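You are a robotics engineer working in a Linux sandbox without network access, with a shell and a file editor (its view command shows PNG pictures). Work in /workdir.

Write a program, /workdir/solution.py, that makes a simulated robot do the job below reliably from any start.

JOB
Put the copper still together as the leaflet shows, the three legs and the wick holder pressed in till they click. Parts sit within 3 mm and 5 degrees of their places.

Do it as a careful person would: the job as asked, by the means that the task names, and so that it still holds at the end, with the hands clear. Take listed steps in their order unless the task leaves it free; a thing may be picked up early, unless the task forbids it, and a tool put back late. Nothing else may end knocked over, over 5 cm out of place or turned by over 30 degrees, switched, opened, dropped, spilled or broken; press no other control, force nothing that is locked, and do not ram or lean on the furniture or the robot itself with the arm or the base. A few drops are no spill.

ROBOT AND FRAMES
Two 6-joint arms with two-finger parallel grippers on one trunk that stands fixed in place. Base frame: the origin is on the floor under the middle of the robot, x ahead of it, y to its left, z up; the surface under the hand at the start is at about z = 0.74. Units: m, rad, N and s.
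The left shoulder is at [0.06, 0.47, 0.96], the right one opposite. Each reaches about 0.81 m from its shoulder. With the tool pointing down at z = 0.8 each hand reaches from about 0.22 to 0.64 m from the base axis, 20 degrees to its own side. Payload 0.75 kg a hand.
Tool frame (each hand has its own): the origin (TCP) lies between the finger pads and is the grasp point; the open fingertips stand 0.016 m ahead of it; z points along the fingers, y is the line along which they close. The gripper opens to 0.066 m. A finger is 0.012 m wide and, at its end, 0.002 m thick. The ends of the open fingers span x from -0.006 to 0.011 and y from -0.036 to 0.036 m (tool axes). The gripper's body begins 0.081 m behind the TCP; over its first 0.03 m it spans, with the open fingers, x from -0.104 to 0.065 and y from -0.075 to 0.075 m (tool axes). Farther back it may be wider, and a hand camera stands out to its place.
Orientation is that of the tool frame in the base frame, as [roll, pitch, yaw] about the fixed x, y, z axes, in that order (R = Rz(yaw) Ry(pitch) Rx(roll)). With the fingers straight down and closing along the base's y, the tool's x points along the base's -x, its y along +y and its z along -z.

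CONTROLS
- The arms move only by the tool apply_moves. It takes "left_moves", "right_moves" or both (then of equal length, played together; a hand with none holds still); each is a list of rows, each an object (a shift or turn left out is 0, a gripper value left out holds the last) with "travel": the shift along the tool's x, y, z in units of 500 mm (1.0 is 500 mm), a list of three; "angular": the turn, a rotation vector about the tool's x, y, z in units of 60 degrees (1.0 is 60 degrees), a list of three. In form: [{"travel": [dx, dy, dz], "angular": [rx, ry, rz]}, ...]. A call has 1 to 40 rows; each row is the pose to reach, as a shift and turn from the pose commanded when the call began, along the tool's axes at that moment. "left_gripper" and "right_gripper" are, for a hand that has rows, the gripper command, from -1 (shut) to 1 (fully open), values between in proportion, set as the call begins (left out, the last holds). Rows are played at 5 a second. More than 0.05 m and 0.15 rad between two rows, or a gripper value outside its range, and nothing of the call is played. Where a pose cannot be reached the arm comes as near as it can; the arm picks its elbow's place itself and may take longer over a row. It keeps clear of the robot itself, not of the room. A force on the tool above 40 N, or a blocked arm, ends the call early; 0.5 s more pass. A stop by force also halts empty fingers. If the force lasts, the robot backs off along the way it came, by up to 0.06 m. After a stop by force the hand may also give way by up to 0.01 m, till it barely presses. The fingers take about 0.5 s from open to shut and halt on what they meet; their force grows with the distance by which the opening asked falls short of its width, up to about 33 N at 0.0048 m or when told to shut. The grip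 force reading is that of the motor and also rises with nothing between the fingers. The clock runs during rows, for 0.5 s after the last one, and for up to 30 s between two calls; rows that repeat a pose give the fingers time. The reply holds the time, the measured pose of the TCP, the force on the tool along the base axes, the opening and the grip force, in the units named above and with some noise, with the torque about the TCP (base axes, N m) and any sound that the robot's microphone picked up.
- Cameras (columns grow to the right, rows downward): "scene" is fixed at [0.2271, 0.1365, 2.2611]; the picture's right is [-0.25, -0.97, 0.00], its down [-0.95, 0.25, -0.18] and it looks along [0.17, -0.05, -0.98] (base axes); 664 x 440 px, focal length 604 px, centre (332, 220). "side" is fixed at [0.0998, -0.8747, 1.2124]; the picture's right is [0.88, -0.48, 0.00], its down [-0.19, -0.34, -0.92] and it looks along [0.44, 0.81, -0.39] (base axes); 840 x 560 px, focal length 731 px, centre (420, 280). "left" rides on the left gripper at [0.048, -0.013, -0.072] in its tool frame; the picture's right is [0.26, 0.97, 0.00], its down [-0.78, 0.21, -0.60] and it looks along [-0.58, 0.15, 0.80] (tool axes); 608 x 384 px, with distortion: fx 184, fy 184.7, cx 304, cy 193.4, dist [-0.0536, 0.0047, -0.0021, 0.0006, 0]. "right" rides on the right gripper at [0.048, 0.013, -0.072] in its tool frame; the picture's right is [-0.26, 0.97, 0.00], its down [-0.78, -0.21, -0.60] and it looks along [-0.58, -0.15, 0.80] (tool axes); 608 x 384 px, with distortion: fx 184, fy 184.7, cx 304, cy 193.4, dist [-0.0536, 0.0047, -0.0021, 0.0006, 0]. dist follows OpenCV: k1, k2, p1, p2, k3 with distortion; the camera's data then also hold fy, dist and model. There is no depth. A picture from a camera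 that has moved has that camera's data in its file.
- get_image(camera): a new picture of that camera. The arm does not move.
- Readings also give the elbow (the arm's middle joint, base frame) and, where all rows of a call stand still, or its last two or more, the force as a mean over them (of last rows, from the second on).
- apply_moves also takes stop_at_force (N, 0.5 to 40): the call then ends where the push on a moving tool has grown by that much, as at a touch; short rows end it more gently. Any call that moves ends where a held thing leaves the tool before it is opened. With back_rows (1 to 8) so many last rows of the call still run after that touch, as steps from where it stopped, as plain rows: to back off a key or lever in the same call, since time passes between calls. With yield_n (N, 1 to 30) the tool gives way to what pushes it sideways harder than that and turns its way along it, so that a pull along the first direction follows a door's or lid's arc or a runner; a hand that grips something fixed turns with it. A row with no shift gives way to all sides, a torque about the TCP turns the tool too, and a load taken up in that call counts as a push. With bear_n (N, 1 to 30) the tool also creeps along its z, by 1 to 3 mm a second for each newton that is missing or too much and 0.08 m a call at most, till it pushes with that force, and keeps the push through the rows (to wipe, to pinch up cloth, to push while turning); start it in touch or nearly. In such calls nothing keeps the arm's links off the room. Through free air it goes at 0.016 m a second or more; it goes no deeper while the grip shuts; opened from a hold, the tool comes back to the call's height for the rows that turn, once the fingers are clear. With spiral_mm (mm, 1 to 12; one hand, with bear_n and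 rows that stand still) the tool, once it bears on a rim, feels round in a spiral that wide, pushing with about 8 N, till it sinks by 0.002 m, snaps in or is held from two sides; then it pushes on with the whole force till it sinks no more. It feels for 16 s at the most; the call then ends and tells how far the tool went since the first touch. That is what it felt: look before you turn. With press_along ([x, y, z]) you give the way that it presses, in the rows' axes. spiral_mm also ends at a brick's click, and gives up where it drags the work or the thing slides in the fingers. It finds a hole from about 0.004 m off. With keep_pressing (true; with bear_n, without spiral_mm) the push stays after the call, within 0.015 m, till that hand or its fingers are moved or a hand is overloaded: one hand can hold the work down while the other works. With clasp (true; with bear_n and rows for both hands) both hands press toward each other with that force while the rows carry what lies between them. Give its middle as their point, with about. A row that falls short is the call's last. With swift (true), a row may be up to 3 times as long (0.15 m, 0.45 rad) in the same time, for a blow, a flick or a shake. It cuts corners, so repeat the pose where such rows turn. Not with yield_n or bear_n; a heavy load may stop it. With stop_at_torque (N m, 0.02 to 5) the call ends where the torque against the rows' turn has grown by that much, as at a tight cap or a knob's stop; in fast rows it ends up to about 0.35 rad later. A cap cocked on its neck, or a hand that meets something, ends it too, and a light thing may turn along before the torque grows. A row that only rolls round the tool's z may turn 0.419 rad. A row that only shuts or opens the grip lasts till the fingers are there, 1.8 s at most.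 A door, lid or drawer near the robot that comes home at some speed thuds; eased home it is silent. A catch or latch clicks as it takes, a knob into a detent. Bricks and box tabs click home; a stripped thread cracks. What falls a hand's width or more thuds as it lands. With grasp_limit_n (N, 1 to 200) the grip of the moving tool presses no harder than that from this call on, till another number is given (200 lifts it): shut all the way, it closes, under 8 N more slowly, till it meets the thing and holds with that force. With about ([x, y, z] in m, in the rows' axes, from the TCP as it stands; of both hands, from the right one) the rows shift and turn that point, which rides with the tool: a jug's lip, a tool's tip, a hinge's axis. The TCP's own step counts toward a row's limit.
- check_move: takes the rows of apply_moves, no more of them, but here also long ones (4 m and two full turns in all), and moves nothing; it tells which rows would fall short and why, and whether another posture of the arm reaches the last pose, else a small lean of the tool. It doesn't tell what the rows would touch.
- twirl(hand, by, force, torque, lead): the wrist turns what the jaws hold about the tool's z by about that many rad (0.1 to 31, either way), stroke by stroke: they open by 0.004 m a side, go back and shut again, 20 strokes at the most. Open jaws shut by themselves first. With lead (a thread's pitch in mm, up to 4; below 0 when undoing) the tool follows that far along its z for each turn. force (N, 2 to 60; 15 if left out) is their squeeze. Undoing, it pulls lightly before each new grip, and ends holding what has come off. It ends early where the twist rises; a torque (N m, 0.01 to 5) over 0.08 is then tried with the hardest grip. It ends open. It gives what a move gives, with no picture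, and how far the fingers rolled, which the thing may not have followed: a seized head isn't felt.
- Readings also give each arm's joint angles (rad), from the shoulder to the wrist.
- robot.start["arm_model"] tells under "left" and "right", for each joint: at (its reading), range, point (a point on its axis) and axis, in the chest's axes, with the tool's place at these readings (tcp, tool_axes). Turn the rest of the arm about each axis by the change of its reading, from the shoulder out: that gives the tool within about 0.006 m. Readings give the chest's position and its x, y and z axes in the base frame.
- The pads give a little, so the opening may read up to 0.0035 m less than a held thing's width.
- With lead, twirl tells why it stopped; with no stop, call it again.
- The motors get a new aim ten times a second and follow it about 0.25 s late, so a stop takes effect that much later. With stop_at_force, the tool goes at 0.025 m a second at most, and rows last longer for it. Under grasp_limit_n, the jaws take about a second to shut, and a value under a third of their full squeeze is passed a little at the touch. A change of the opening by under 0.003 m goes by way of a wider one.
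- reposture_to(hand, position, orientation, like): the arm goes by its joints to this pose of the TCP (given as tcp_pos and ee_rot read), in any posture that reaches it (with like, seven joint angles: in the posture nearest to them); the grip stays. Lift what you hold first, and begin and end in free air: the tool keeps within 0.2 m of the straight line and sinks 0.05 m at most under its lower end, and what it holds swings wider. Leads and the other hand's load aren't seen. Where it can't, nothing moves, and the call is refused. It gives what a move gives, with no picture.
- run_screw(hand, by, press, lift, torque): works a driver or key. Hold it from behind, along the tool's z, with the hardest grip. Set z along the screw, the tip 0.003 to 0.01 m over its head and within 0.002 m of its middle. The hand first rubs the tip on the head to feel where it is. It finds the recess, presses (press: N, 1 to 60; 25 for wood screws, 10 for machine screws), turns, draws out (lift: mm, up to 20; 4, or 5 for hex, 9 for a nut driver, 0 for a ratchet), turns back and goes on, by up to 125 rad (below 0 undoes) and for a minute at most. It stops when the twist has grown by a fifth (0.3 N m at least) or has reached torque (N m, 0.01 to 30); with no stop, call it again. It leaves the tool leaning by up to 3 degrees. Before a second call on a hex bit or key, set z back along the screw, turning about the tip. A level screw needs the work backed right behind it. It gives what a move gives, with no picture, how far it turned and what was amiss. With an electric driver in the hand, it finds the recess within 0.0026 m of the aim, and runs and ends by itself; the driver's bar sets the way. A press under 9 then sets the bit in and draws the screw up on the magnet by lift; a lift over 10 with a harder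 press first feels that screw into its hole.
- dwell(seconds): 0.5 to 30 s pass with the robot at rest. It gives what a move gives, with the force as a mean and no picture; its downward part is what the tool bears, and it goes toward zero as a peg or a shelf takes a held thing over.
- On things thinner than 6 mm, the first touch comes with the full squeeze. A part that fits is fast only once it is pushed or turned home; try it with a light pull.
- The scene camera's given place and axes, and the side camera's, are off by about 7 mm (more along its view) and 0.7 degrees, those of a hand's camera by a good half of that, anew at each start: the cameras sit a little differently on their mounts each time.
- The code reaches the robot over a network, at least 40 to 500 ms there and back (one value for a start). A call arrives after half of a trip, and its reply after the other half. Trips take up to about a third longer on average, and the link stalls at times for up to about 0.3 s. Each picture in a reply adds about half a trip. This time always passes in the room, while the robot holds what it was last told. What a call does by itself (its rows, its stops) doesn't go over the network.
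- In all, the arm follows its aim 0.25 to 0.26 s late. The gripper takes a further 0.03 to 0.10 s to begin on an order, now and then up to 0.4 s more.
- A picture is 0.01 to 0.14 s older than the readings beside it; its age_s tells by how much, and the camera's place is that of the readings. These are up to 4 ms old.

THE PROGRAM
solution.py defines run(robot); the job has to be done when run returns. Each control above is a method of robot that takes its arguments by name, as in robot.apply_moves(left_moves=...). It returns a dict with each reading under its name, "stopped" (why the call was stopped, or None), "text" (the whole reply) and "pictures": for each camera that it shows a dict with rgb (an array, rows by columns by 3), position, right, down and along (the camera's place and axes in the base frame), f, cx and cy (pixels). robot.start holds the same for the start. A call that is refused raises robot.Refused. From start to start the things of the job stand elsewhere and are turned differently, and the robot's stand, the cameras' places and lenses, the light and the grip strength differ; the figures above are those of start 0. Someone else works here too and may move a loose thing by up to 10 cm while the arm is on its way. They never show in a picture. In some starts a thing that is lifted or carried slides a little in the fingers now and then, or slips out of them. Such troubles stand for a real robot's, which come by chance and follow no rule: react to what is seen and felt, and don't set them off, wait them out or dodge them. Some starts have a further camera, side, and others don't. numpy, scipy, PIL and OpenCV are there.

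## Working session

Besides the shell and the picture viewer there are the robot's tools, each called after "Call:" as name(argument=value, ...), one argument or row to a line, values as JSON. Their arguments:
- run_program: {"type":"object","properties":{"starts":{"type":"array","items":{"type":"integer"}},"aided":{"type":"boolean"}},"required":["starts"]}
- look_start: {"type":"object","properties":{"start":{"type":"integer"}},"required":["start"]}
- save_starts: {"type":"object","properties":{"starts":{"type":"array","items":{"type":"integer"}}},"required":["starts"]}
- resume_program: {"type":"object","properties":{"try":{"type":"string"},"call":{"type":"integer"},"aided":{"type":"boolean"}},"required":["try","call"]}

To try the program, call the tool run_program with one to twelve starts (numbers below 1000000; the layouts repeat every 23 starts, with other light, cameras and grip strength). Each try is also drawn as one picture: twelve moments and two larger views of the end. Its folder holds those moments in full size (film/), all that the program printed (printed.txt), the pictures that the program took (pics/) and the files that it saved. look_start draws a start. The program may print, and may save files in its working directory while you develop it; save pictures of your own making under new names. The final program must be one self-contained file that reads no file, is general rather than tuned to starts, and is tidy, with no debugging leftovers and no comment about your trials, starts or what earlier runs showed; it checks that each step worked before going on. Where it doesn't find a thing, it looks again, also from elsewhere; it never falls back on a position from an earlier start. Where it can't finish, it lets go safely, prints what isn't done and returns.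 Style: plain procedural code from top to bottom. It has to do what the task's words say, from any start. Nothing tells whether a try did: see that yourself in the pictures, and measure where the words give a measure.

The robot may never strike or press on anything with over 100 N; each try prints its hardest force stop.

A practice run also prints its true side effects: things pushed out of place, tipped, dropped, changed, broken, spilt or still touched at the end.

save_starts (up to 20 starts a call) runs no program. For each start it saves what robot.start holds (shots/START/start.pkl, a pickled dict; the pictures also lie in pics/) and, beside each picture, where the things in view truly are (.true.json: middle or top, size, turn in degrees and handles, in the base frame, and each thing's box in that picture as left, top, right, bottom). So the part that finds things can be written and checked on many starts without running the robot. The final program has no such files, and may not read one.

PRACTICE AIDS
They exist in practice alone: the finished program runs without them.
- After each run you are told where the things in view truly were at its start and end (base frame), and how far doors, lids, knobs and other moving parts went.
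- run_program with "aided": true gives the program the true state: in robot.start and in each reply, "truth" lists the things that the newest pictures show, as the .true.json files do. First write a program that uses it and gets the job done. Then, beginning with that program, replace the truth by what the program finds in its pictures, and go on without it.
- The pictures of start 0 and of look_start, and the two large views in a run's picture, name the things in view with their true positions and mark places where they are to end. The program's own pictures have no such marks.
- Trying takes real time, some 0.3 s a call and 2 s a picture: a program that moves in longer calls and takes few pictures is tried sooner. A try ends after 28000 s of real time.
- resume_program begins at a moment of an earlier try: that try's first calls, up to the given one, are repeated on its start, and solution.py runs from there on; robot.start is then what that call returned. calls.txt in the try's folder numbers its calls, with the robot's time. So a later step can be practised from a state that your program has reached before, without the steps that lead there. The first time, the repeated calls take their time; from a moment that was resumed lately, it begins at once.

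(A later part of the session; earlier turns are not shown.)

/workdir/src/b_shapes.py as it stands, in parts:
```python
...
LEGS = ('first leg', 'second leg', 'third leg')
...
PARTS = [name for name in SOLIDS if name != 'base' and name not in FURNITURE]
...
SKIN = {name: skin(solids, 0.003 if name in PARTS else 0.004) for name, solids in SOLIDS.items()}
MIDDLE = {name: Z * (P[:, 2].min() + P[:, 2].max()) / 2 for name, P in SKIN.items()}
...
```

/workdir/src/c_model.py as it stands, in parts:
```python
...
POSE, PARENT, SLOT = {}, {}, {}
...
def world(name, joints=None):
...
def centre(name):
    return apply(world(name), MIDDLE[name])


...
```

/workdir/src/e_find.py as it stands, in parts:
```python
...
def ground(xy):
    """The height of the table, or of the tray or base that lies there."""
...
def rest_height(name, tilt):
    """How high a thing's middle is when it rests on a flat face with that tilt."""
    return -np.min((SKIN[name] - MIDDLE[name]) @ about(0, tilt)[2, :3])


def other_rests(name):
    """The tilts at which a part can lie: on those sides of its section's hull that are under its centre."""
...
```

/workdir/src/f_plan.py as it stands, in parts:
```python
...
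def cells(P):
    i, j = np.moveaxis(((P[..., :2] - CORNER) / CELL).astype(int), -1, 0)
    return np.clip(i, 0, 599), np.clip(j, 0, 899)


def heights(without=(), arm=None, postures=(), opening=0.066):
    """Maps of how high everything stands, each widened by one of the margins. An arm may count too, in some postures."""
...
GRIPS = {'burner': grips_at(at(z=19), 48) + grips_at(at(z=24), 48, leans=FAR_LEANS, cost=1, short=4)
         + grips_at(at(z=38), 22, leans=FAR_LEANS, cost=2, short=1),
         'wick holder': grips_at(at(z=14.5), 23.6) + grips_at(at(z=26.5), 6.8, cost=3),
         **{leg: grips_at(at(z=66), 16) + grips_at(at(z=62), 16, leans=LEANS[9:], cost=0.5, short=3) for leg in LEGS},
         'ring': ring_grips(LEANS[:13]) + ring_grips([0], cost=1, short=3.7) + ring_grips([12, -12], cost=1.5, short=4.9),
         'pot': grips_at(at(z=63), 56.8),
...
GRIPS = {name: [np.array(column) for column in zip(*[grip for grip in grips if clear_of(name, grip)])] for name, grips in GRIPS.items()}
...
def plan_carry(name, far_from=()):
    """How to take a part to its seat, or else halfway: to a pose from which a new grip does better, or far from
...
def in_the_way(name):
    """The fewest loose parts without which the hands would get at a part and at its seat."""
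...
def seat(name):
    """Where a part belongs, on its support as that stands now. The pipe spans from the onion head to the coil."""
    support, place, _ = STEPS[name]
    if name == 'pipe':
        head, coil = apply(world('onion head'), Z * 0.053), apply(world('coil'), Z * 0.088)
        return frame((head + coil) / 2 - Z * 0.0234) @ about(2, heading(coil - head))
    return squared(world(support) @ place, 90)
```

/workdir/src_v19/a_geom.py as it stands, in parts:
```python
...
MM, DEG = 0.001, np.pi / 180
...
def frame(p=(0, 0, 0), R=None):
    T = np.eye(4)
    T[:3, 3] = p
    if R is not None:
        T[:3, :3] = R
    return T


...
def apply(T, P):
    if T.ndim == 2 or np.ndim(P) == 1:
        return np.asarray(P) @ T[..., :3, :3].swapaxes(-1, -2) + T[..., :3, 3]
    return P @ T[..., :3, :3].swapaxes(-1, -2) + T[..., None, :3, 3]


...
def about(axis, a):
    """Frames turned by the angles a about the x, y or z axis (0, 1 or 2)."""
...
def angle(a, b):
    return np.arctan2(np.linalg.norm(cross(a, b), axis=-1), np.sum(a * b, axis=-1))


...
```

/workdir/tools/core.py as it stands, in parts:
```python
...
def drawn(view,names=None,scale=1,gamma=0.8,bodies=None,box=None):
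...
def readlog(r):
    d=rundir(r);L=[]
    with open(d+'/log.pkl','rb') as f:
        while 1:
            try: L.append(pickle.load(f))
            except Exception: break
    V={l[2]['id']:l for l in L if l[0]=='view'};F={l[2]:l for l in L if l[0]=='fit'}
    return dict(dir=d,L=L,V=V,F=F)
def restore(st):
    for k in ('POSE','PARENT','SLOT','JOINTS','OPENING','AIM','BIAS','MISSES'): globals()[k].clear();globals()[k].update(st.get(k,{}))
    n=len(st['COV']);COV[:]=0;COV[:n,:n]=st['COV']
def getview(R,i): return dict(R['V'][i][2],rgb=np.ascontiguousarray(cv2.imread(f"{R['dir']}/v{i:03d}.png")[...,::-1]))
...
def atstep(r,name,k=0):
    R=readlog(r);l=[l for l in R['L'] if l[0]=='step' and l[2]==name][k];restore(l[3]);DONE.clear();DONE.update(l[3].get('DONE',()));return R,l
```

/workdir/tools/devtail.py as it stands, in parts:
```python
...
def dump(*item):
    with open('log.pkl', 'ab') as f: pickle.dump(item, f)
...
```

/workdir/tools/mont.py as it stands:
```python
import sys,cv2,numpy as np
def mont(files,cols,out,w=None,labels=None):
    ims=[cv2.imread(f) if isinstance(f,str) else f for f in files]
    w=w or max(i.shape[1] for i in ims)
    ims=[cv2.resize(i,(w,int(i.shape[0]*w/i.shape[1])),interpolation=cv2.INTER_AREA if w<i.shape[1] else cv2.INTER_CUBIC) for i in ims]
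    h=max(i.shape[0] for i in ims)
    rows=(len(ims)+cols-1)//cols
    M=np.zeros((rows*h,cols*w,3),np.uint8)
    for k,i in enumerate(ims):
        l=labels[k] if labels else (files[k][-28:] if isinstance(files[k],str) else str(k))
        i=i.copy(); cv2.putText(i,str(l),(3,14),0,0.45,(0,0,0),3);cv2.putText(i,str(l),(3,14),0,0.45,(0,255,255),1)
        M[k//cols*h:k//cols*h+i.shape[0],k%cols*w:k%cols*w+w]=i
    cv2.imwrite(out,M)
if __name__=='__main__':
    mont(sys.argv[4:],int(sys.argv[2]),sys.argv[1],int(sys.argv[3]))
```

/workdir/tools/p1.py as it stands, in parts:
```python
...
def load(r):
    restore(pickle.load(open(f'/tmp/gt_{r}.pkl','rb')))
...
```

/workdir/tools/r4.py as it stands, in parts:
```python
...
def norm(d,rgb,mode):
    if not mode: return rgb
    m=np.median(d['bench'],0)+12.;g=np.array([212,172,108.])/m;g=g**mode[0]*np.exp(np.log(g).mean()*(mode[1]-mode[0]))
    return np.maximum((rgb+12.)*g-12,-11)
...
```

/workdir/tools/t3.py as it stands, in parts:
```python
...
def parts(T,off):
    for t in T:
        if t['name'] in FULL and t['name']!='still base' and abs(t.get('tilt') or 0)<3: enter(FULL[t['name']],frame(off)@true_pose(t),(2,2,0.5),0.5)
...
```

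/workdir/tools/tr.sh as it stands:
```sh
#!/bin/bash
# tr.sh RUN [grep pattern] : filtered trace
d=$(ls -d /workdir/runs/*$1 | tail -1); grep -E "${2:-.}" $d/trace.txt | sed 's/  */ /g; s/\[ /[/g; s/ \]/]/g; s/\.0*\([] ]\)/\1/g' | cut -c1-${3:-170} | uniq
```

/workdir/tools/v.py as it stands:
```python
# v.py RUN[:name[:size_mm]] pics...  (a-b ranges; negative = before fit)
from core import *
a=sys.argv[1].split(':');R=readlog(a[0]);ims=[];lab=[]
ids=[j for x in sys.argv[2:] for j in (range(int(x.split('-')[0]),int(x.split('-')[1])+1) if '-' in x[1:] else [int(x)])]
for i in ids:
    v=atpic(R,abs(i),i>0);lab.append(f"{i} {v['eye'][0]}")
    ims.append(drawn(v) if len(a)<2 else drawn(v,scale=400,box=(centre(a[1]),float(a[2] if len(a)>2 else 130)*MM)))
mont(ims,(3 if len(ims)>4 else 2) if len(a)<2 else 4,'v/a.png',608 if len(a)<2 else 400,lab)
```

```bash
pkill -f s2.py; cd /workdir; rm -rf runs/00[1-9]_* runs/01[0-4]_* 2>/dev/null
```

```text
(no output)
```

Call:
run_program(
  starts=[69,70,72,75,77,56,80,84],
  aided=true,
)

```text
start 69: the program ran to its end; ended at 1185 s after 686 calls; force stops 0; side effects: none; picture: runs/020_start69/film.png
truly, at the start (base frame, m): still base middle [0.532, 0.051, 0.827], turned -87.0 degrees; spirit burner middle [0.506, 0.468, 0.767], turned 143.0 degrees; pot ring middle [0.368, 0.41, 0.759], turned -91.0 degrees; copper pot middle [0.327, 0.292, 0.783], turned -165.0 degrees; herb grid middle [0.712, 0.417, 0.753], turned 160.0 degrees; herb column middle [0.507, 0.246, 0.771], turned -96.0 degrees; onion head middle [0.368, -0.402, 0.771], turned -87.0 degrees; catch bottle middle [0.59, -0.433, 0.758], turned 3.0 degrees; porcelain funnel middle [0.325, -0.145, 0.766], turned 175.0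 degrees; cooler bracket middle [0.343, 0.123, 0.755], turned -58.0 degrees; cooling pot middle [0.506, -0.231, 0.787], turned 141.0 degrees; cooling coil middle [0.357, -0.023, 0.784], turned -49.0 degrees; swan neck pipe middle [0.584, -0.26, 0.787], turned -91.0 degrees; thermometer middle [0.366, 0.508, 0.751], turned -19.0 degrees; wick holder middle [0.49, 0.391, 0.762], turned -176.0 degrees; stand leg middle [0.584, 0.439, 0.793], turned -91.0 degrees
truly, at the end (base frame, m): still base middle [0.533, 0.051, 0.827], turned -87.0 degrees; spirit burner middle [0.525, 0.116, 0.777], turned 116.0 degrees; pot ring middle [0.526, 0.115, 0.833], turned -87.0 degrees; copper pot middle [0.527, 0.115, 0.862], turned -160.0 degrees; herb grid middle [0.528, 0.115, 0.894], turned 74.0 degrees; herb column middle [0.527, 0.115, 0.91], turned -101.0 degrees; onion head middle [0.527, 0.116, 0.95], turned 37.0 degrees; catch bottle middle [0.534, -0.029, 0.788], turned 28.0 degrees; porcelain funnel middle [0.534, -0.029, 0.822], turned -172.0 degrees; cooler bracket middle [0.547, -0.028, 0.896], turned -87.0 degrees; cooling pot middle [0.535, -0.029, 0.884], turned 175.0 degrees; cooling coil middle [0.535, -0.029, 0.903], turned -45.0 degrees; swan neck pipe middle [0.531, 0.044, 0.973], turned -87.0 degrees; thermometer middle [0.527, 0.116, 1.007], turned 23.0 degrees; wick holder middle [0.525, 0.116, 0.802], turned 157.0 degrees; stand leg middle [0.506, 0.076, 0.796], turned -177.0 degrees
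calls 686 pics 300 cpu 362 wall 1970 mem 438

start 70: the program ran to its end; ended at 1547 s after 827 calls; force stops 0; side effects: none; picture: runs/020_start70/film.png
truly, at the start (base frame, m): still base middle [0.409, 0.047, 0.827], turned -45.0 degrees; spirit burner middle [0.279, 0.301, 0.759], turned -145.0 degrees; pot ring middle [0.375, 0.412, 0.759], turned -90.0 degrees; copper pot middle [0.391, 0.258, 0.783], turned 157.0 degrees; herb grid middle [0.533, 0.409, 0.761], turned -169.0 degrees; herb column middle [0.52, 0.243, 0.771], turned 148.0 degrees; onion head middle [0.52, -0.206, 0.774], turned 103.0 degrees; catch bottle middle [0.575, -0.435, 0.77], turned -135.0 degrees; porcelain funnel middle [0.481, -0.375, 0.766], turned -34.0 degrees; cooler bracket middle [0.312, -0.163, 0.763], turned -85.0 degrees; cooling pot middle [0.384, -0.411, 0.779], turned 61.0 degrees; cooling coil middle [0.677, -0.335, 0.784], turned 131.0 degrees; swan neck pipe middle [0.584, -0.256, 0.787], turned -92.0 degrees; thermometer middle [0.754, 0.358, 0.751], turned -80.0 degrees; wick holder middle [0.643, 0.294, 0.752], turned 89.0 degrees; stand leg middle [0.59, 0.445, 0.793], turned -90.0 degrees
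truly, at the end (base frame, m): still base middle [0.501, 0.041, 0.827], turned -45.0 degrees; spirit burner middle [0.451, 0.084, 0.777], turned 169.0 degrees; pot ring middle [0.452, 0.085, 0.833], turned -165.0 degrees; copper pot middle [0.452, 0.085, 0.862], turned 144.0 degrees; herb grid middle [0.453, 0.085, 0.894], turned 157.0 degrees; herb column middle [0.452, 0.085, 0.91], turned 123.0 degrees; onion head middle [0.452, 0.085, 0.95], turned -171.0 degrees; catch bottle middle [0.554, -0.018, 0.788], turned -91.0 degrees; porcelain funnel middle [0.556, -0.018, 0.822], turned -160.0 degrees; cooler bracket middle [0.564, -0.008, 0.896], turned -45.0 degrees; cooling pot middle [0.556, -0.018, 0.884], turned -52.0 degrees; cooling coil middle [0.556, -0.017, 0.903], turned 173.0 degrees; swan neck pipe middle [0.504, 0.033, 0.973], turned -45.0 degrees; thermometer middle [0.453, 0.084, 1.007], turned -105.0 degrees; wick holder middle [0.452, 0.084, 0.802], turned 178.0 degrees; stand leg middle [0.463, 0.042, 0.796], turned -154.0 degrees
calls 827 pics 369 cpu 453 wall 2281 mem 484

start 72: the program ran to its end; ended at 1301 s after 669 calls; force stops 0; side effects: none; picture: runs/020_start72/film.png
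truly, at the start (base frame, m): still base middle [0.482, 0.042, 0.827], turned -89.0 degrees; spirit burner middle [0.698, 0.476, 0.759], turned -173.0 degrees; pot ring middle [0.375, 0.412, 0.759], turned -90.0 degrees; copper pot middle [0.335, 0.045, 0.775], turned 122.0 degrees; herb grid middle [0.356, 0.169, 0.753], turned -63.0 degrees; herb column middle [0.499, 0.222, 0.77], turned 93.0 degrees; onion head middle [0.454, -0.446, 0.766], turned -154.0 degrees; catch bottle middle [0.481, -0.142, 0.778], turned 113.0 degrees; porcelain funnel middle [0.415, -0.266, 0.766], turned 126.0 degrees; cooler bracket middle [0.275, -0.147, 0.759], turned -179.0 degrees; cooling pot middle [0.672, -0.252, 0.779], turned 8.0 degrees; cooling coil middle [0.338, -0.255, 0.792], turned -129.0 degrees; swan neck pipe middle [0.595, -0.255, 0.787], turned -90.0 degrees; thermometer middle [0.295, 0.315, 0.751], turned -29.0 degrees; wick holder middle [0.665, 0.407, 0.754], turned 146.0 degrees; stand leg middle [0.59, 0.445, 0.793], turned -90.0 degrees
truly, at the end (base frame, m): still base middle [0.482, 0.042, 0.827], turned -89.0 degrees; spirit burner middle [0.478, 0.107, 0.777], turned 137.0 degrees; pot ring middle [0.478, 0.107, 0.833], turned -89.0 degrees; copper pot middle [0.478, 0.106, 0.862], turned 142.0 degrees; herb column middle [0.478, 0.107, 0.91], turned 88.0 degrees; onion head middle [0.478, 0.107, 0.95], turned 105.0 degrees; catch bottle middle [0.48, -0.037, 0.788], turned 103.0 degrees; porcelain funnel middle [0.48, -0.037, 0.822], turned 76.0 degrees; cooler bracket middle [0.493, -0.037, 0.896], turned -89.0 degrees; cooling pot middle [0.48, -0.037, 0.884], turned 29.0 degrees; cooling coil middle [0.48, -0.038, 0.903], turned -147.0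 degrees; swan neck pipe middle [0.478, 0.035, 0.973], turned -89.0 degrees; thermometer middle [0.477, 0.107, 1.007], turned -68.0 degrees; wick holder middle [0.478, 0.107, 0.802], turned 26.0 degrees; stand leg middle [0.456, 0.069, 0.796], turned 171.0 degrees; stand leg middle [0.455, 0.145, 0.796], turned -60.0 degrees
calls 669 pics 293 cpu 345 wall 1961 mem 414

start 75: the program ran to its end; ended at 1294 s after 703 calls; force stops 0; side effects: none; picture: runs/020_start75/film.png
truly, at the start (base frame, m): still base middle [0.541, 0.078, 0.827], turned -93.0 degrees; spirit burner middle [0.419, 0.289, 0.767], turned -63.0 degrees; pot ring middle [0.382, 0.415, 0.759], turned -89.0 degrees; copper pot middle [0.363, 0.17, 0.775], turned 147.0 degrees; herb grid middle [0.756, 0.331, 0.753], turned -31.0 degrees; herb column middle [0.391, -0.009, 0.763], turned -42.0 degrees; onion head middle [0.505, -0.157, 0.774], turned -85.0 degrees; catch bottle middle [0.299, 0.037, 0.77], turned -19.0 degrees; porcelain funnel middle [0.535, -0.43, 0.758], turned 95.0 degrees; cooler bracket middle [0.393, -0.153, 0.763], turned -112.0 degrees; cooling pot middle [0.346, -0.385, 0.787], turned 78.0 degrees; cooling coil middle [0.441, -0.394, 0.789], turned 7.0 degrees; swan neck pipe middle [0.593, -0.238, 0.787], turned -85.0 degrees; thermometer middle [0.282, 0.395, 0.751], turned -104.0 degrees; wick holder middle [0.332, 0.334, 0.762], turned 179.0 degrees; stand leg middle [0.597, 0.452, 0.793], turned -89.0 degrees
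truly, at the end (base frame, m): still base middle [0.542, 0.078, 0.827], turned -93.0 degrees; spirit burner middle [0.541, 0.142, 0.777], turned -56.0 degrees; pot ring middle [0.541, 0.142, 0.833], turned -93.0 degrees; copper pot middle [0.542, 0.143, 0.862], turned 154.0 degrees; herb grid middle [0.543, 0.143, 0.894], turned -73.0 degrees; herb column middle [0.542, 0.143, 0.91], turned -15.0 degrees; onion head middle [0.542, 0.143, 0.95], turned -107.0 degrees; catch bottle middle [0.534, -0.002, 0.788], turned -62.0 degrees; porcelain funnel middle [0.534, -0.001, 0.822], turned 53.0 degrees; cooler bracket middle [0.547, -0.003, 0.896], turned -93.0 degrees; cooling pot middle [0.534, -0.002, 0.884], turned -151.0 degrees; cooling coil middle [0.533, -0.002, 0.903], turned 124.0 degrees; swan neck pipe middle [0.537, 0.071, 0.973], turned -94.0 degrees; thermometer middle [0.543, 0.143, 1.007], turned -8.0 degrees; wick holder middle [0.541, 0.142, 0.802], turned 177.0 degrees; stand leg middle [0.517, 0.106, 0.796], turned 168.0 degrees
calls 703 pics 293 cpu 371 wall 2011 mem 382

start 77: the program ran to its end; ended at 1572 s after 696 calls; force stops 0; side effects: none; picture: runs/020_start77/film.png
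truly, at the start (base frame, m): still base middle [0.473, 0.013, 0.827], turned 22.0 degrees; spirit burner middle [0.492, 0.426, 0.767], turned -86.0 degrees; pot ring middle [0.375, 0.362, 0.759], turned -90.0 degrees; copper pot middle [0.341, 0.192, 0.783], turned -3.0 degrees; herb grid middle [0.524, 0.245, 0.761], turned -95.0 degrees; herb column middle [0.696, 0.278, 0.763], turned -18.0 degrees; onion head middle [0.506, -0.512, 0.766], turned 125.0 degrees; catch bottle middle [0.541, -0.212, 0.778], turned -16.0 degrees; porcelain funnel middle [0.555, -0.143, 0.758], turned -143.0 degrees; cooler bracket middle [0.296, -0.225, 0.761], turned 24.0 degrees; cooling pot middle [0.31, -0.37, 0.787], turned -118.0 degrees; cooling coil middle [0.418, -0.269, 0.792], turned 83.0 degrees; swan neck pipe middle [0.595, -0.305, 0.787], turned -90.0 degrees; thermometer middle [0.407, 0.445, 0.751], turned -88.0 degrees; wick holder middle [0.579, 0.449, 0.754], turned -142.0 degrees; stand leg middle [0.59, 0.395, 0.793], turned -90.0 degrees
truly, at the end (base frame, m): still base middle [0.472, 0.014, 0.827], turned 22.0 degrees; spirit burner middle [0.413, -0.014, 0.777], turned -134.0 degrees; pot ring middle [0.414, -0.015, 0.833], turned -98.0 degrees; copper pot middle [0.415, -0.015, 0.862], turned -22.0 degrees; herb grid middle [0.415, -0.016, 0.894], turned -73.0 degrees; herb column middle [0.415, -0.015, 0.91], turned -47.0 degrees; onion head middle [0.416, -0.015, 0.95], turned 176.0 degrees; catch bottle middle [0.548, 0.04, 0.788], turned 103.0 degrees; porcelain funnel middle [0.548, 0.04, 0.822], turned -71.0 degrees; cooler bracket middle [0.544, 0.052, 0.896], turned 22.0 degrees; cooling pot middle [0.548, 0.041, 0.884], turned -167.0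 degrees; cooling coil middle [0.549, 0.04, 0.903], turned 13.0 degrees; swan neck pipe middle [0.483, 0.012, 0.973], turned 22.0 degrees; thermometer middle [0.355, 0.442, 0.756], turned -74.0 degrees; wick holder middle [0.413, -0.014, 0.802], turned -101.0 degrees; stand leg middle [0.457, -0.021, 0.796], turned -107.0 degrees
Not in place: thermometer
calls 696 pics 301 cpu 339 wall 2123 mem 419

start 56: the program ran to its end; ended at 1135 s after 667 calls; force stops 0; side effects: none; picture: runs/020_start56/film.png
truly, at the start (base frame, m): still base middle [0.403, 0.005, 0.827], turned 6.0 degrees; spirit burner middle [0.653, 0.45, 0.759], turned -90.0 degrees; pot ring middle [0.325, 0.412, 0.759], turned -90.0 degrees; copper pot middle [0.533, 0.158, 0.775], turned 55.0 degrees; herb grid middle [0.32, 0.286, 0.761], turned 58.0 degrees; herb column middle [0.287, 0.143, 0.763], turned -89.0 degrees; onion head middle [0.65, -0.222, 0.766], turned 121.0 degrees; catch bottle middle [0.383, -0.356, 0.778], turned 2.0 degrees; porcelain funnel middle [0.276, -0.311, 0.766], turned -101.0 degrees; cooler bracket middle [0.313, -0.227, 0.763], turned -80.0 degrees; cooling pot middle [0.505, -0.424, 0.779], turned -34.0 degrees; cooling coil middle [0.445, -0.282, 0.792], turned -90.0 degrees; swan neck pipe middle [0.525, -0.283, 0.787], turned -90.0 degrees; thermometer middle [0.391, 0.29, 0.759], turned 6.0 degrees; wick holder middle [0.578, 0.068, 0.754], turned -77.0 degrees; stand leg middle [0.54, 0.445, 0.793], turned -90.0 degrees
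truly, at the end (base frame, m): still base middle [0.403, 0.005, 0.827], turned 6.0 degrees; spirit burner middle [0.338, -0.005, 0.777], turned -143.0 degrees; pot ring middle [0.339, -0.006, 0.833], turned -114.0 degrees; copper pot middle [0.34, -0.007, 0.862], turned 60.0 degrees; herb grid middle [0.341, -0.006, 0.894], turned 45.0 degrees; herb column middle [0.34, -0.007, 0.91], turned -113.0 degrees; onion head middle [0.34, -0.006, 0.95], turned 124.0 degrees; catch bottle middle [0.483, 0.008, 0.788], turned 26.0 degrees; porcelain funnel middle [0.483, 0.008, 0.822], turned 126.0 degrees; cooler bracket middle [0.482, 0.022, 0.896], turned 6.0 degrees; cooling pot middle [0.484, 0.01, 0.884], turned 6.0 degrees; cooling coil middle [0.485, 0.009, 0.903], turned -95.0 degrees; swan neck pipe middle [0.412, 0.001, 0.973], turned 6.0 degrees; thermometer middle [0.341, -0.007, 1.007], turned 1.0 degrees; wick holder middle [0.339, -0.006, 0.802], turned -58.0 degrees; stand leg middle [0.335, 0.038, 0.796], turned 135.0 degrees
calls 667 pics 284 cpu 367 wall 1903 mem 387

start 80: the program ran to its end; ended at 1015 s after 618 calls; force stops 0; side effects: none; picture: runs/020_start80/film.png
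truly, at the start (base frame, m): still base middle [0.519, 0.03, 0.827], turned -89.0 degrees; spirit burner middle [0.718, 0.333, 0.759], turned 69.0 degrees; pot ring middle [0.375, 0.412, 0.759], turned -90.0 degrees; copper pot middle [0.312, 0.242, 0.783], turned -118.0 degrees; herb grid middle [0.311, 0.065, 0.753], turned 117.0 degrees; herb column middle [0.533, 0.495, 0.768], turned 12.0 degrees; onion head middle [0.341, -0.047, 0.766], turned -150.0 degrees; catch bottle middle [0.545, -0.424, 0.77], turned -25.0 degrees; porcelain funnel middle [0.391, -0.377, 0.766], turned 95.0 degrees; cooler bracket middle [0.35, -0.165, 0.763], turned 171.0 degrees; cooling pot middle [0.466, -0.282, 0.787], turned 149.0 degrees; cooling coil middle [0.494, -0.161, 0.792], turned -69.0 degrees; swan neck pipe middle [0.593, -0.248, 0.787], turned -88.0 degrees; thermometer middle [0.386, 0.039, 0.751], turned -27.0 degrees; wick holder middle [0.661, 0.417, 0.754], turned -20.0 degrees; stand leg middle [0.59, 0.445, 0.793], turned -90.0 degrees
truly, at the end (base frame, m): still base middle [0.519, 0.03, 0.827], turned -89.0 degrees; spirit burner middle [0.515, 0.094, 0.777], turned 69.0 degrees; pot ring middle [0.515, 0.094, 0.833], turned -89.0 degrees; copper pot middle [0.516, 0.094, 0.862], turned -118.0 degrees; herb grid middle [0.516, 0.094, 0.894], turned 127.0 degrees; herb column middle [0.517, 0.094, 0.91], turned -52.0 degrees; onion head middle [0.517, 0.094, 0.95], turned -131.0 degrees; catch bottle middle [0.517, -0.05, 0.788], turned -25.0 degrees; porcelain funnel middle [0.518, -0.049, 0.822], turned 76.0 degrees; cooler bracket middle [0.53, -0.05, 0.896], turned -89.0 degrees; cooling pot middle [0.517, -0.05, 0.884], turned 131.0 degrees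; cooling coil middle [0.517, -0.05, 0.903], turned -69.0 degrees; swan neck pipe middle [0.516, 0.021, 0.973], turned -90.0 degrees; thermometer middle [0.517, 0.094, 1.007], turned -26.0 degrees; wick holder middle [0.515, 0.094, 0.802], turned 12.0 degrees; stand leg middle [0.493, 0.056, 0.796], turned -179.0 degrees
calls 618 pics 267 cpu 324 wall 1713 mem 431

start 84: the program ran to its end; ended at 1161 s after 683 calls; force stops 0; side effects: none; picture: runs/020_start84/film.png
truly, at the start (base frame, m): still base middle [0.494, 0.019, 0.827], turned -91.0 degrees; spirit burner middle [0.478, 0.451, 0.763], turned 134.0 degrees; pot ring middle [0.375, 0.362, 0.759], turned -90.0 degrees; copper pot middle [0.336, 0.226, 0.783], turned 46.0 degrees; herb grid middle [0.619, 0.163, 0.758], turned 178.0 degrees; herb column middle [0.49, 0.225, 0.771], turned -90.0 degrees; onion head middle [0.317, -0.295, 0.774], turned 174.0 degrees; catch bottle middle [0.364, -0.487, 0.77], turned -160.0 degrees; porcelain funnel middle [0.355, -0.375, 0.766], turned -137.0 degrees; cooler bracket middle [0.341, -0.073, 0.755], turned 45.0 degrees; cooling pot middle [0.534, -0.454, 0.779], turned 39.0 degrees; cooling coil middle [0.288, -0.199, 0.789], turned -168.0 degrees; swan neck pipe middle [0.595, -0.305, 0.787], turned -90.0 degrees; thermometer middle [0.533, 0.337, 0.759], turned -33.0 degrees; wick holder middle [0.573, 0.462, 0.754], turned 176.0 degrees; stand leg middle [0.59, 0.395, 0.793], turned -90.0 degrees
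truly, at the end (base frame, m): still base middle [0.494, 0.019, 0.827], turned -91.0 degrees; spirit burner middle [0.492, 0.084, 0.777], turned 49.0 degrees; pot ring middle [0.493, 0.084, 0.833], turned -91.0 degrees; copper pot middle [0.493, 0.083, 0.862], turned 43.0 degrees; herb grid middle [0.492, 0.083, 0.894], turned 179.0 degrees; herb column middle [0.493, 0.083, 0.91], turned -92.0 degrees; onion head middle [0.492, 0.083, 0.95], turned 44.0 degrees; catch bottle middle [0.488, -0.061, 0.788], turned 48.0 degrees; porcelain funnel middle [0.487, -0.062, 0.822], turned -119.0 degrees; cooler bracket middle [0.502, -0.061, 0.896], turned -91.0 degrees; cooling pot middle [0.49, -0.06, 0.884], turned 67.0 degrees; cooling coil middle [0.49, -0.061, 0.903], turned 108.0 degrees; swan neck pipe middle [0.491, 0.011, 0.973], turned -91.0 degrees; thermometer middle [0.493, 0.084, 1.007], turned -55.0 degrees; wick holder middle [0.492, 0.084, 0.802], turned 165.0 degrees; stand leg middle [0.469, 0.047, 0.796], turned -170.0 degrees
calls 683 pics 298 cpu 323 wall 1840 mem 390
```

```bash
cd /workdir; tools/tr.sh 020_start72 "grid" 150 | head -40; echo; tools/tr.sh 020_start77 "." 170 | awk '/STEP thermometer/{f=1} f' | head -70
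```

```text
[34 p16 94s] recognise grid 62 0.61
[290 p132 558s] STEP grid
[290 p132 558s] plan grid left -2.62 False
[293 p133 567s] pick grid 0.75 [19.7 0.6 51 -0.9 12.1 -2.3]
[295 p134 570s] wider grid 0.63 0.65 1.65
[295 p134 570s] pick grid 0.63 [6.4 -0.3 22.1 0.1 -2.6 -1.5]
[297 p135 573s] pick grid 0.65 [-1.2 0.1 -0.1 -3.1 -8.1 -5.4]
[322 p146 610s] PLACED grid 0.95 -0.44 0.57 [-64.6 -4.1 140.1] [-0.7 0.7 54]
[669 p293 1300s] FINAL grid [0.6 -0.1 0.5] 0 0.41

[674 p294 1498s] STEP thermometer
[674 p294 1498s] plan thermometer left -3.54 False
[677 p295 1508s] pick thermometer 0.65 [24.3 -0.6 42.8 5.6 14.3 -4.9]
[679 p296 1512s] pick thermometer 0.66 [9.7 -0.3 21.3 2.1 0.9 -0.1]
[681 p297 1514s] pick thermometer 0.65 [-0.6 0.7 0.5 -3.6 -4.5 6.7]
[683 p297 1519s] shut 28.5 31.0
[685 p297 1523s] REPLY ['stopped in row 1 (left hand): the held thing left the tool; the commanded pose is now the measured one']
[688 p298 1536s] examine thermometer 5.91 [360.9 449.2 740.5] 1
[694 p301 1553s] recognise thermometer 27 0.49
[694 p301 1553s] STEP thermometer
[694 p301 1553s] plan thermometer left -inf False
[694 p301 1553s] STEP thermometer
[694 p301 1553s] plan thermometer left -inf False
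[694 p301 1553s] STEP thermometer
[694 p301 1553s] plan thermometer left -inf False
[694 p301 1553s] STEP thermometer
[694 p301 1553s] plan thermometer left -inf False
[694 p301 1553s] STEP thermometer
[694 p301 1553s] plan thermometer left -inf False
[694 p301 1553s] STEP thermometer
[694 p301 1553s] plan thermometer left -inf False
[694 p301 1553s] STEP thermometer
[694 p301 1553s] plan thermometer left -inf False
[694 p301 1553s] STEP thermometer
[694 p301 1553s] plan thermometer left -inf False
```

View /workdir/runs/020_start72/film.png

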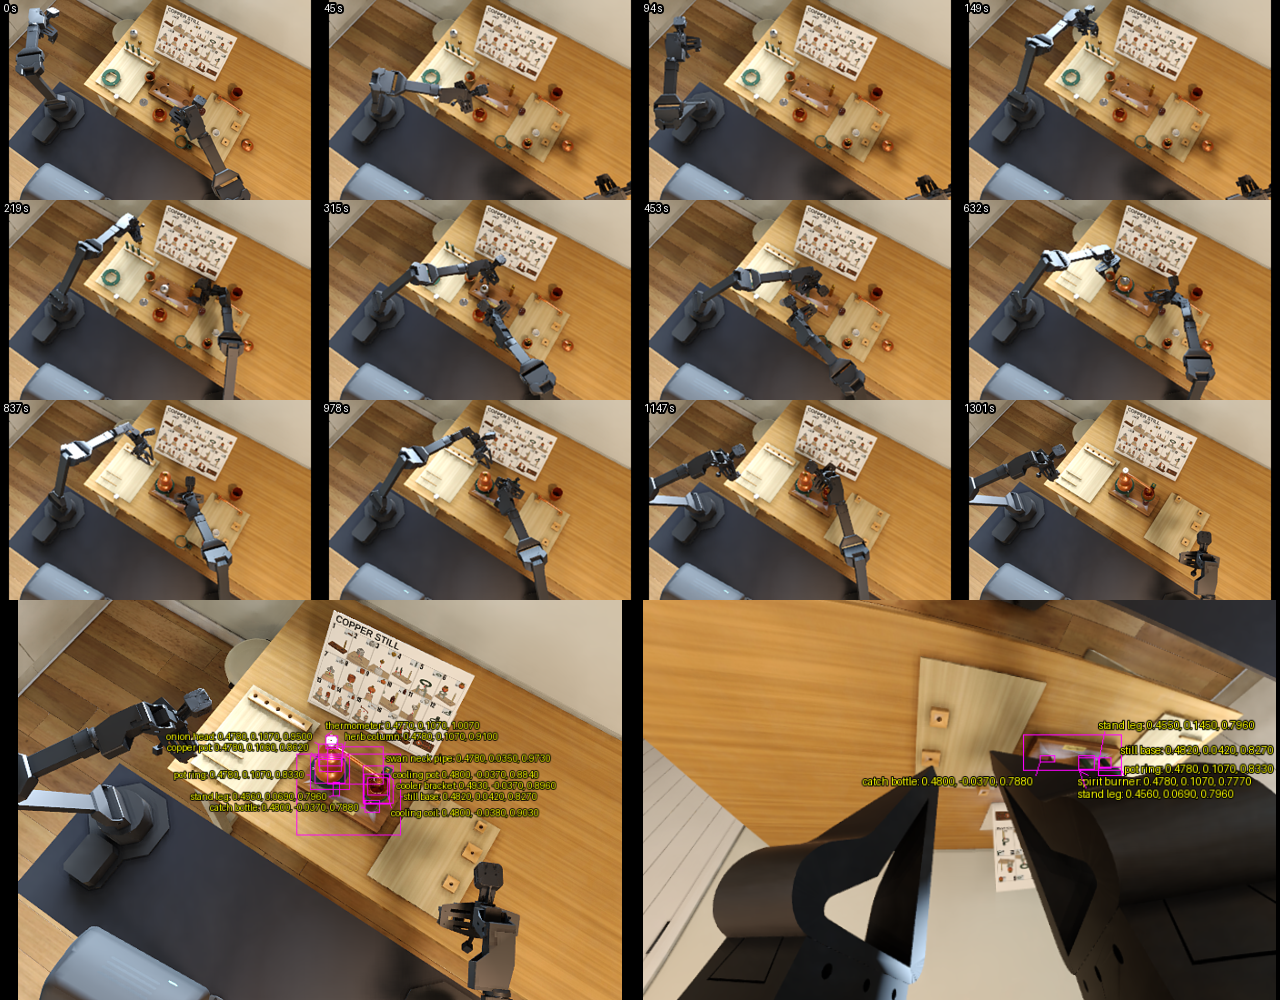

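```bash
cd /workdir; export OPENBLAS_NUM_THREADS=1; cat > /tmp/t.py <<'E'
import sys; sys.path.insert(0,'/workdir/tools')
from core import *
R=readlog('020_start72')
print([(i,t['centre']) for i in sorted(R['V'])[140:] for t in R['V'][i][4] or [] if t['name']=='herb grid'][-1:])
R=readlog('020_start77')
print([t for t in R['V'][301][4] if t['name']=='thermometer'])
E
python3 /tmp/t.py; cat tools/p2.py; python3 tools/v.py "020_start77:thermometer:130" 297 299 300 301
```

```text
[(293, [0.477, 0.107, 0.894])]
[{'name': 'thermometer', 'centre': [0.355, 0.442, 0.756], 'size': [0.03, 0.03, 0.023], 'yaw': -74.0, 'tilt': 160, 'foot_top_z': [0.739, 0.773]}]
# p2.py run part : why no grip
from r2 import *
import core
def upto(r,name):
    restore(pickle.load(open(f'/tmp/gt_{r}.pkl','rb')))
    for n in STEPS:
        if n==name: break
        POSE[n]=inv(world('base'))@seat(n);PARENT[n]='base'
if __name__=='__main__':
  for a in sys.argv[1:]:
    r,name=a.split(':');name=[n for n in PARTS if n.startswith(name)][0];upto(r,name);maps=heights([name]);poses,widths,costs=GRIPS[name];start=squared(world(name))
    print(a,centre(name),'axis',world(name)[:3,2],'leans',[round(angle(G[:3,2],-Z)/DEG) for G in poses][:20])
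    for hand in HANDS:
      for what,pose,rise in (('first',start,.05),('last',seat(name),STEPS[name][2]*MM+.022)):
        T=(pose@likenesses(name)@poses[:,None]).reshape(-1,4,4);T=T[T[:,2,2]<0.1];ab=T.copy();ab[:,:3,3]+=rise*way_out(T);q,o=reach(hand,T),reach(hand,ab);cost=np.maximum(strain(q),strain(o))
        k=cost<6;gap=clearance(maps,hand,q[k],hand_skin(openings(widths[0])[1])) if k.any() else np.array([-1.])
        print('  ',hand,what,'poses',len(T),'reach',allowed(q).sum(),'above',np.isfinite(cost).sum(),'easy',k.sum(),'best gaps',np.sort(gap)[::-1][:3]*1000,'good grips',np.flatnonzero(np.isfinite(grip_table(hand,name,pose,maps,rise)[0]))[:20])Traceback (most recent call last):
  File "/workdir/tools/v.py", line 7, in <module>
    ims.append(drawn(v) if len(a)<2 else drawn(v,scale=400,box=(centre(a[1]),float(a[2] if len(a)>2 else 130)*MM)))
                                                                ~~~~~~^^^^^^
  File "/workdir/src/c_model.py", line 88, in centre
    return apply(world(name), MIDDLE[name])
                 ~~~~~^^^^^^
  File "/workdir/src/c_model.py", line 81, in world
    T = POSE[name]
        ~~~~^^^^^^
KeyError: 'thermometer'
```

```bash
cd /workdir; export OPENBLAS_NUM_THREADS=1; cat > /tmp/t.py <<'E'
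import sys; sys.path.insert(0,'/workdir/tools')
from core import *
R,l=atstep('020_start77','thermometer',1)
mont([drawn(getview(R,i),scale=450,box=(centre('thermometer'),0.13)) for i in (299,300,301)],3,'v/a.png',450,['a','b','c'])
print(centre('thermometer'),world('thermometer')[:3,2])
E
python3 /tmp/t.py
```

```text
[0.36 0.45 0.76] [-0.06 -0.4  -0.92]
```

View /workdir/v/a.png

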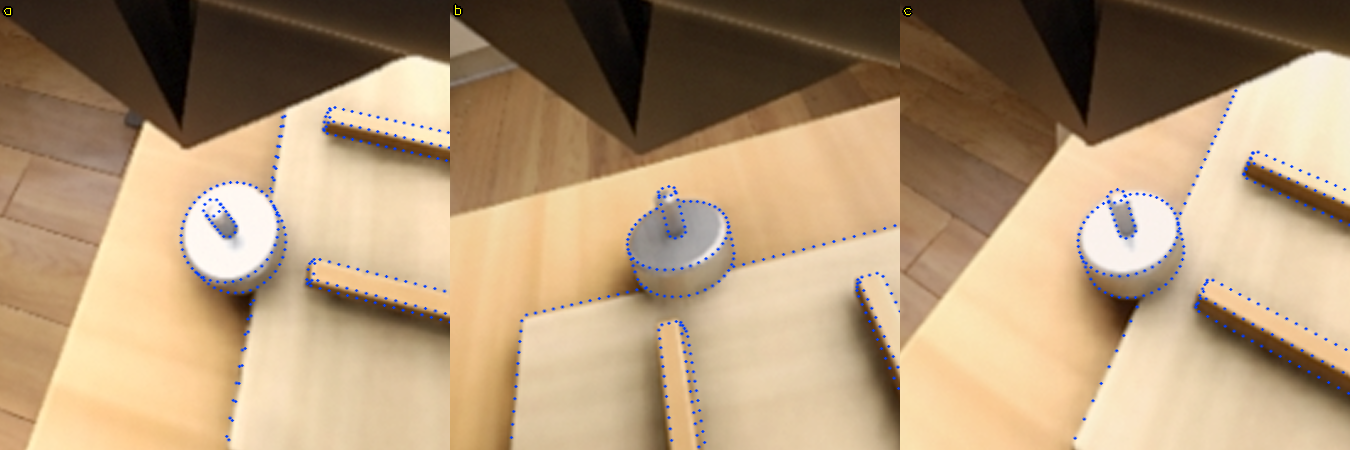

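```bash
cd /workdir; export OPENBLAS_NUM_THREADS=1; cat > tools/p3.py <<'E'
# p3.py N parts... : planner play-through from made-up drops
from core import *
import core
core.trace=lambda *a:None
RUNS=['020_start69','020_start75','020_start80','020_start84','019_start53','019_start66','020_start56','020_start70']
cache='/tmp/steps.pkl'
if os.path.exists(cache): ST=pickle.load(open(cache,'rb'))
else:
    ST={}
    for r in RUNS:
        for l in readlog(r)['L']:
            if l[0]=='step': ST.setdefault((r,l[2]),l[3])
    pickle.dump(ST,open(cache,'wb'))
def dropped(name,tilt,rng):
    c=centre(name);maps=heights([name])
    for _ in range(300):
        spot=c[:2]+rng.normal(size=2)*0.04
        if np.linalg.norm(spot-[0.06,0.47*np.sign(spot[1])])>0.66 or spot[0]<0.27: continue
        pose=frame([*spot,ground(spot)+rest_height(name,tilt)])@about(2,rng.uniform(0,6.28))@about(0,tilt)@frame(-MIDDLE[name]);P=apply(pose,SKIN[name])
        if np.all(P[:,2]>maps[cells(P)][:,0]-0.001): return pose
def play(name):
    log=[]
    for k in range(6):
        mover=name;plan=plan_carry(name)
        if plan is None:
            for b in in_the_way(name):
                if plan is None and (plan:=plan_carry(b,[centre(name),seat(name)[:3,3]])): mover=b
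        if plan is None: return log+['FAIL']
        if plan['halfway'] is None: return log+['ok']
        if plan.get('held_out'): return log+['hand','ok']
        POSE[mover]=plan['halfway'];log.append(('' if mover==name else mover[:3])+f"{angle(plan['halfway'][:3,2],Z)/DEG:.0f}")
    return log+['FAIL']
if __name__=='__main__':
  N=int(sys.argv[1])
  for name in [n for n in PARTS if n not in LEGS[1:] and (len(sys.argv)<3 or any(n.startswith(a) for a in sys.argv[2:]))]:
    for tilt in other_rests(name)+([np.pi] if name=='ring' else []):
        rng=np.random.default_rng(3);out=[];t0=time.time()
        for k in range(N):
            restore(ST[RUNS[k%len(RUNS)],name]);pose=dropped(name,tilt,rng)
            if pose is not None: POSE[name]=pose;out.append('>'.join(play(name)))
        print(name,round(tilt/DEG),out,f'{(time.time()-t0)/N:.0f}s',flush=True)
E
python3 tools/p3.py 0 > /dev/null 2>&1; (timeout 560 python3 tools/p3.py 4 burner wick first ring pot grid column > /tmp/p3a.txt 2>&1 &); timeout 560 python3 tools/p3.py 4 thermo onion bottle funnel bracket cooling coil pipe > /tmp/p3b.txt 2>&1; cat /tmp/p3a.txt /tmp/p3b.txt
```

```text
burner 90 ['ok', 'ok', '90>ok', 'ok'] 4s
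burner 139 ['90>ok', '90>ok', '90>ok', '90>ok'] 16s
burner 180 ['90>ok', '90>ok', '90>ok', '90>ok'] 14s
wick holder 51 ['ok', 'ok', 'ok', 'ok'] 9s
onion head 180 ['FAIL', 'FAIL', 'FAIL', 'FAIL'] 1s
onion head 69 ['ok', 'ok', 'ok', 'ok'] 0s
onion head 86 ['ok', 'ok', 'ok', 'ok'] 0s
onion head 126 ['ok', '69>ok', 'ok', 'coi0>ok'] 22s
bottle 180 ['90>ok', '90>ok', '90>ok', '90>ok'] 13s
bottle 90 ['ok', 'ok', 'ok', 'ok'] 0s
funnel 180 ['FAIL', 'FAIL', 'FAIL', 'FAIL'] 0s
funnel 62 ['ok', 'ok', 'ok', 'ok'] 0s
bracket 180 ['FAIL', 'FAIL', 'FAIL', 'FAIL'] 1s
cooling pot 82 ['ok', 'ok', 'ok', 'ok'] 0s
cooling pot 180 ['82>ok', '82>ok', '82>ok', '82>ok'] 9s
coil 180 ['90>ok', '90>ok', '90>ok', '90>ok'] 11s
coil 90 ['ok', 'ok', 'ok', 'ok'] 0s
pipe 90 ['hand>ok', 'hand>ok', 'hand>ok', 'hand>ok'] 2s
pipe -90 ['90>ok', 'ok', 'ok', 'ok'] 1s
thermometer 90 ['ok', 'ok', 'ok', 'ok'] 0s
thermometer 180 ['FAIL', 'FAIL', 'FAIL', 'FAIL'] 1s
thermometer 48 ['ok', 'ok', 'ok', 'ok'] 0s
```

```bash
cd /workdir; sleep 200; cat /tmp/p3a.txt; ps aux | grep p3.py | head -2; export OPENBLAS_NUM_THREADS=1; python3 - <<'E'
import sys; sys.path.insert(0,'/workdir/tools')
from core import *
for n in PARTS: print(n,[round(t/DEG) for t in other_rests(n)],len(GRIPS[n][0]))
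E
```

```text
burner 90 ['ok', 'ok', '90>ok', 'ok'] 4s
burner 139 ['90>ok', '90>ok', '90>ok', '90>ok'] 16s
burner 180 ['90>ok', '90>ok', '90>ok', '90>ok'] 14s
wick holder 51 ['ok', 'ok', 'ok', 'ok'] 9s
wick holder 90 ['ok', 'ok', 'ok', 'ok'] 22s
wick holder 130 ['51>ok', 'FAIL', 'sec0>thi0>51>ok', '90>ok'] 32s
first leg 90 ['ok', '90>ok', 'ok', 'ok'] 2s
ring 180 ['FAIL', 'FAIL', 'FAIL', 'FAIL'] 0s
pot 180 ['FAIL', 'FAIL', 'FAIL', 'FAIL'] 0s
pot 53 ['ok', 'ok', 'ok', 'ok'] 0s
pot 75 ['ok', 'ok', 'ok', 'ok'] 0s
pot 99 ['ok', 'ok', 'ok', 'ok'] 0s
pot 110 ['ok', 'ok', 'ok', 'ok'] 0s
agent     9094  0.0  0.0   7696  3204 ?        S    01:41   0:00 timeout 560 python3 tools/p3.py 4 burner wick first ring pot grid column
burner [90, 139, 180] 50
wick holder [51, 90, 130] 54
first leg [90] 55
second leg [90] 55
third leg [90] 55
ring [] 180
pot [180, 53, 75, 99, 110] 22
grid [128, 180] 41
column [90, 180] 32
onion head [180, 69, 86, 126] 30
bottle [180, 90] 54
funnel [180, 62] 32
bracket [180] 215
cooling pot [82, 180] 31
coil [180, 90] 56
pipe [90, -90] 892
thermometer [90, 180, 48] 53
```

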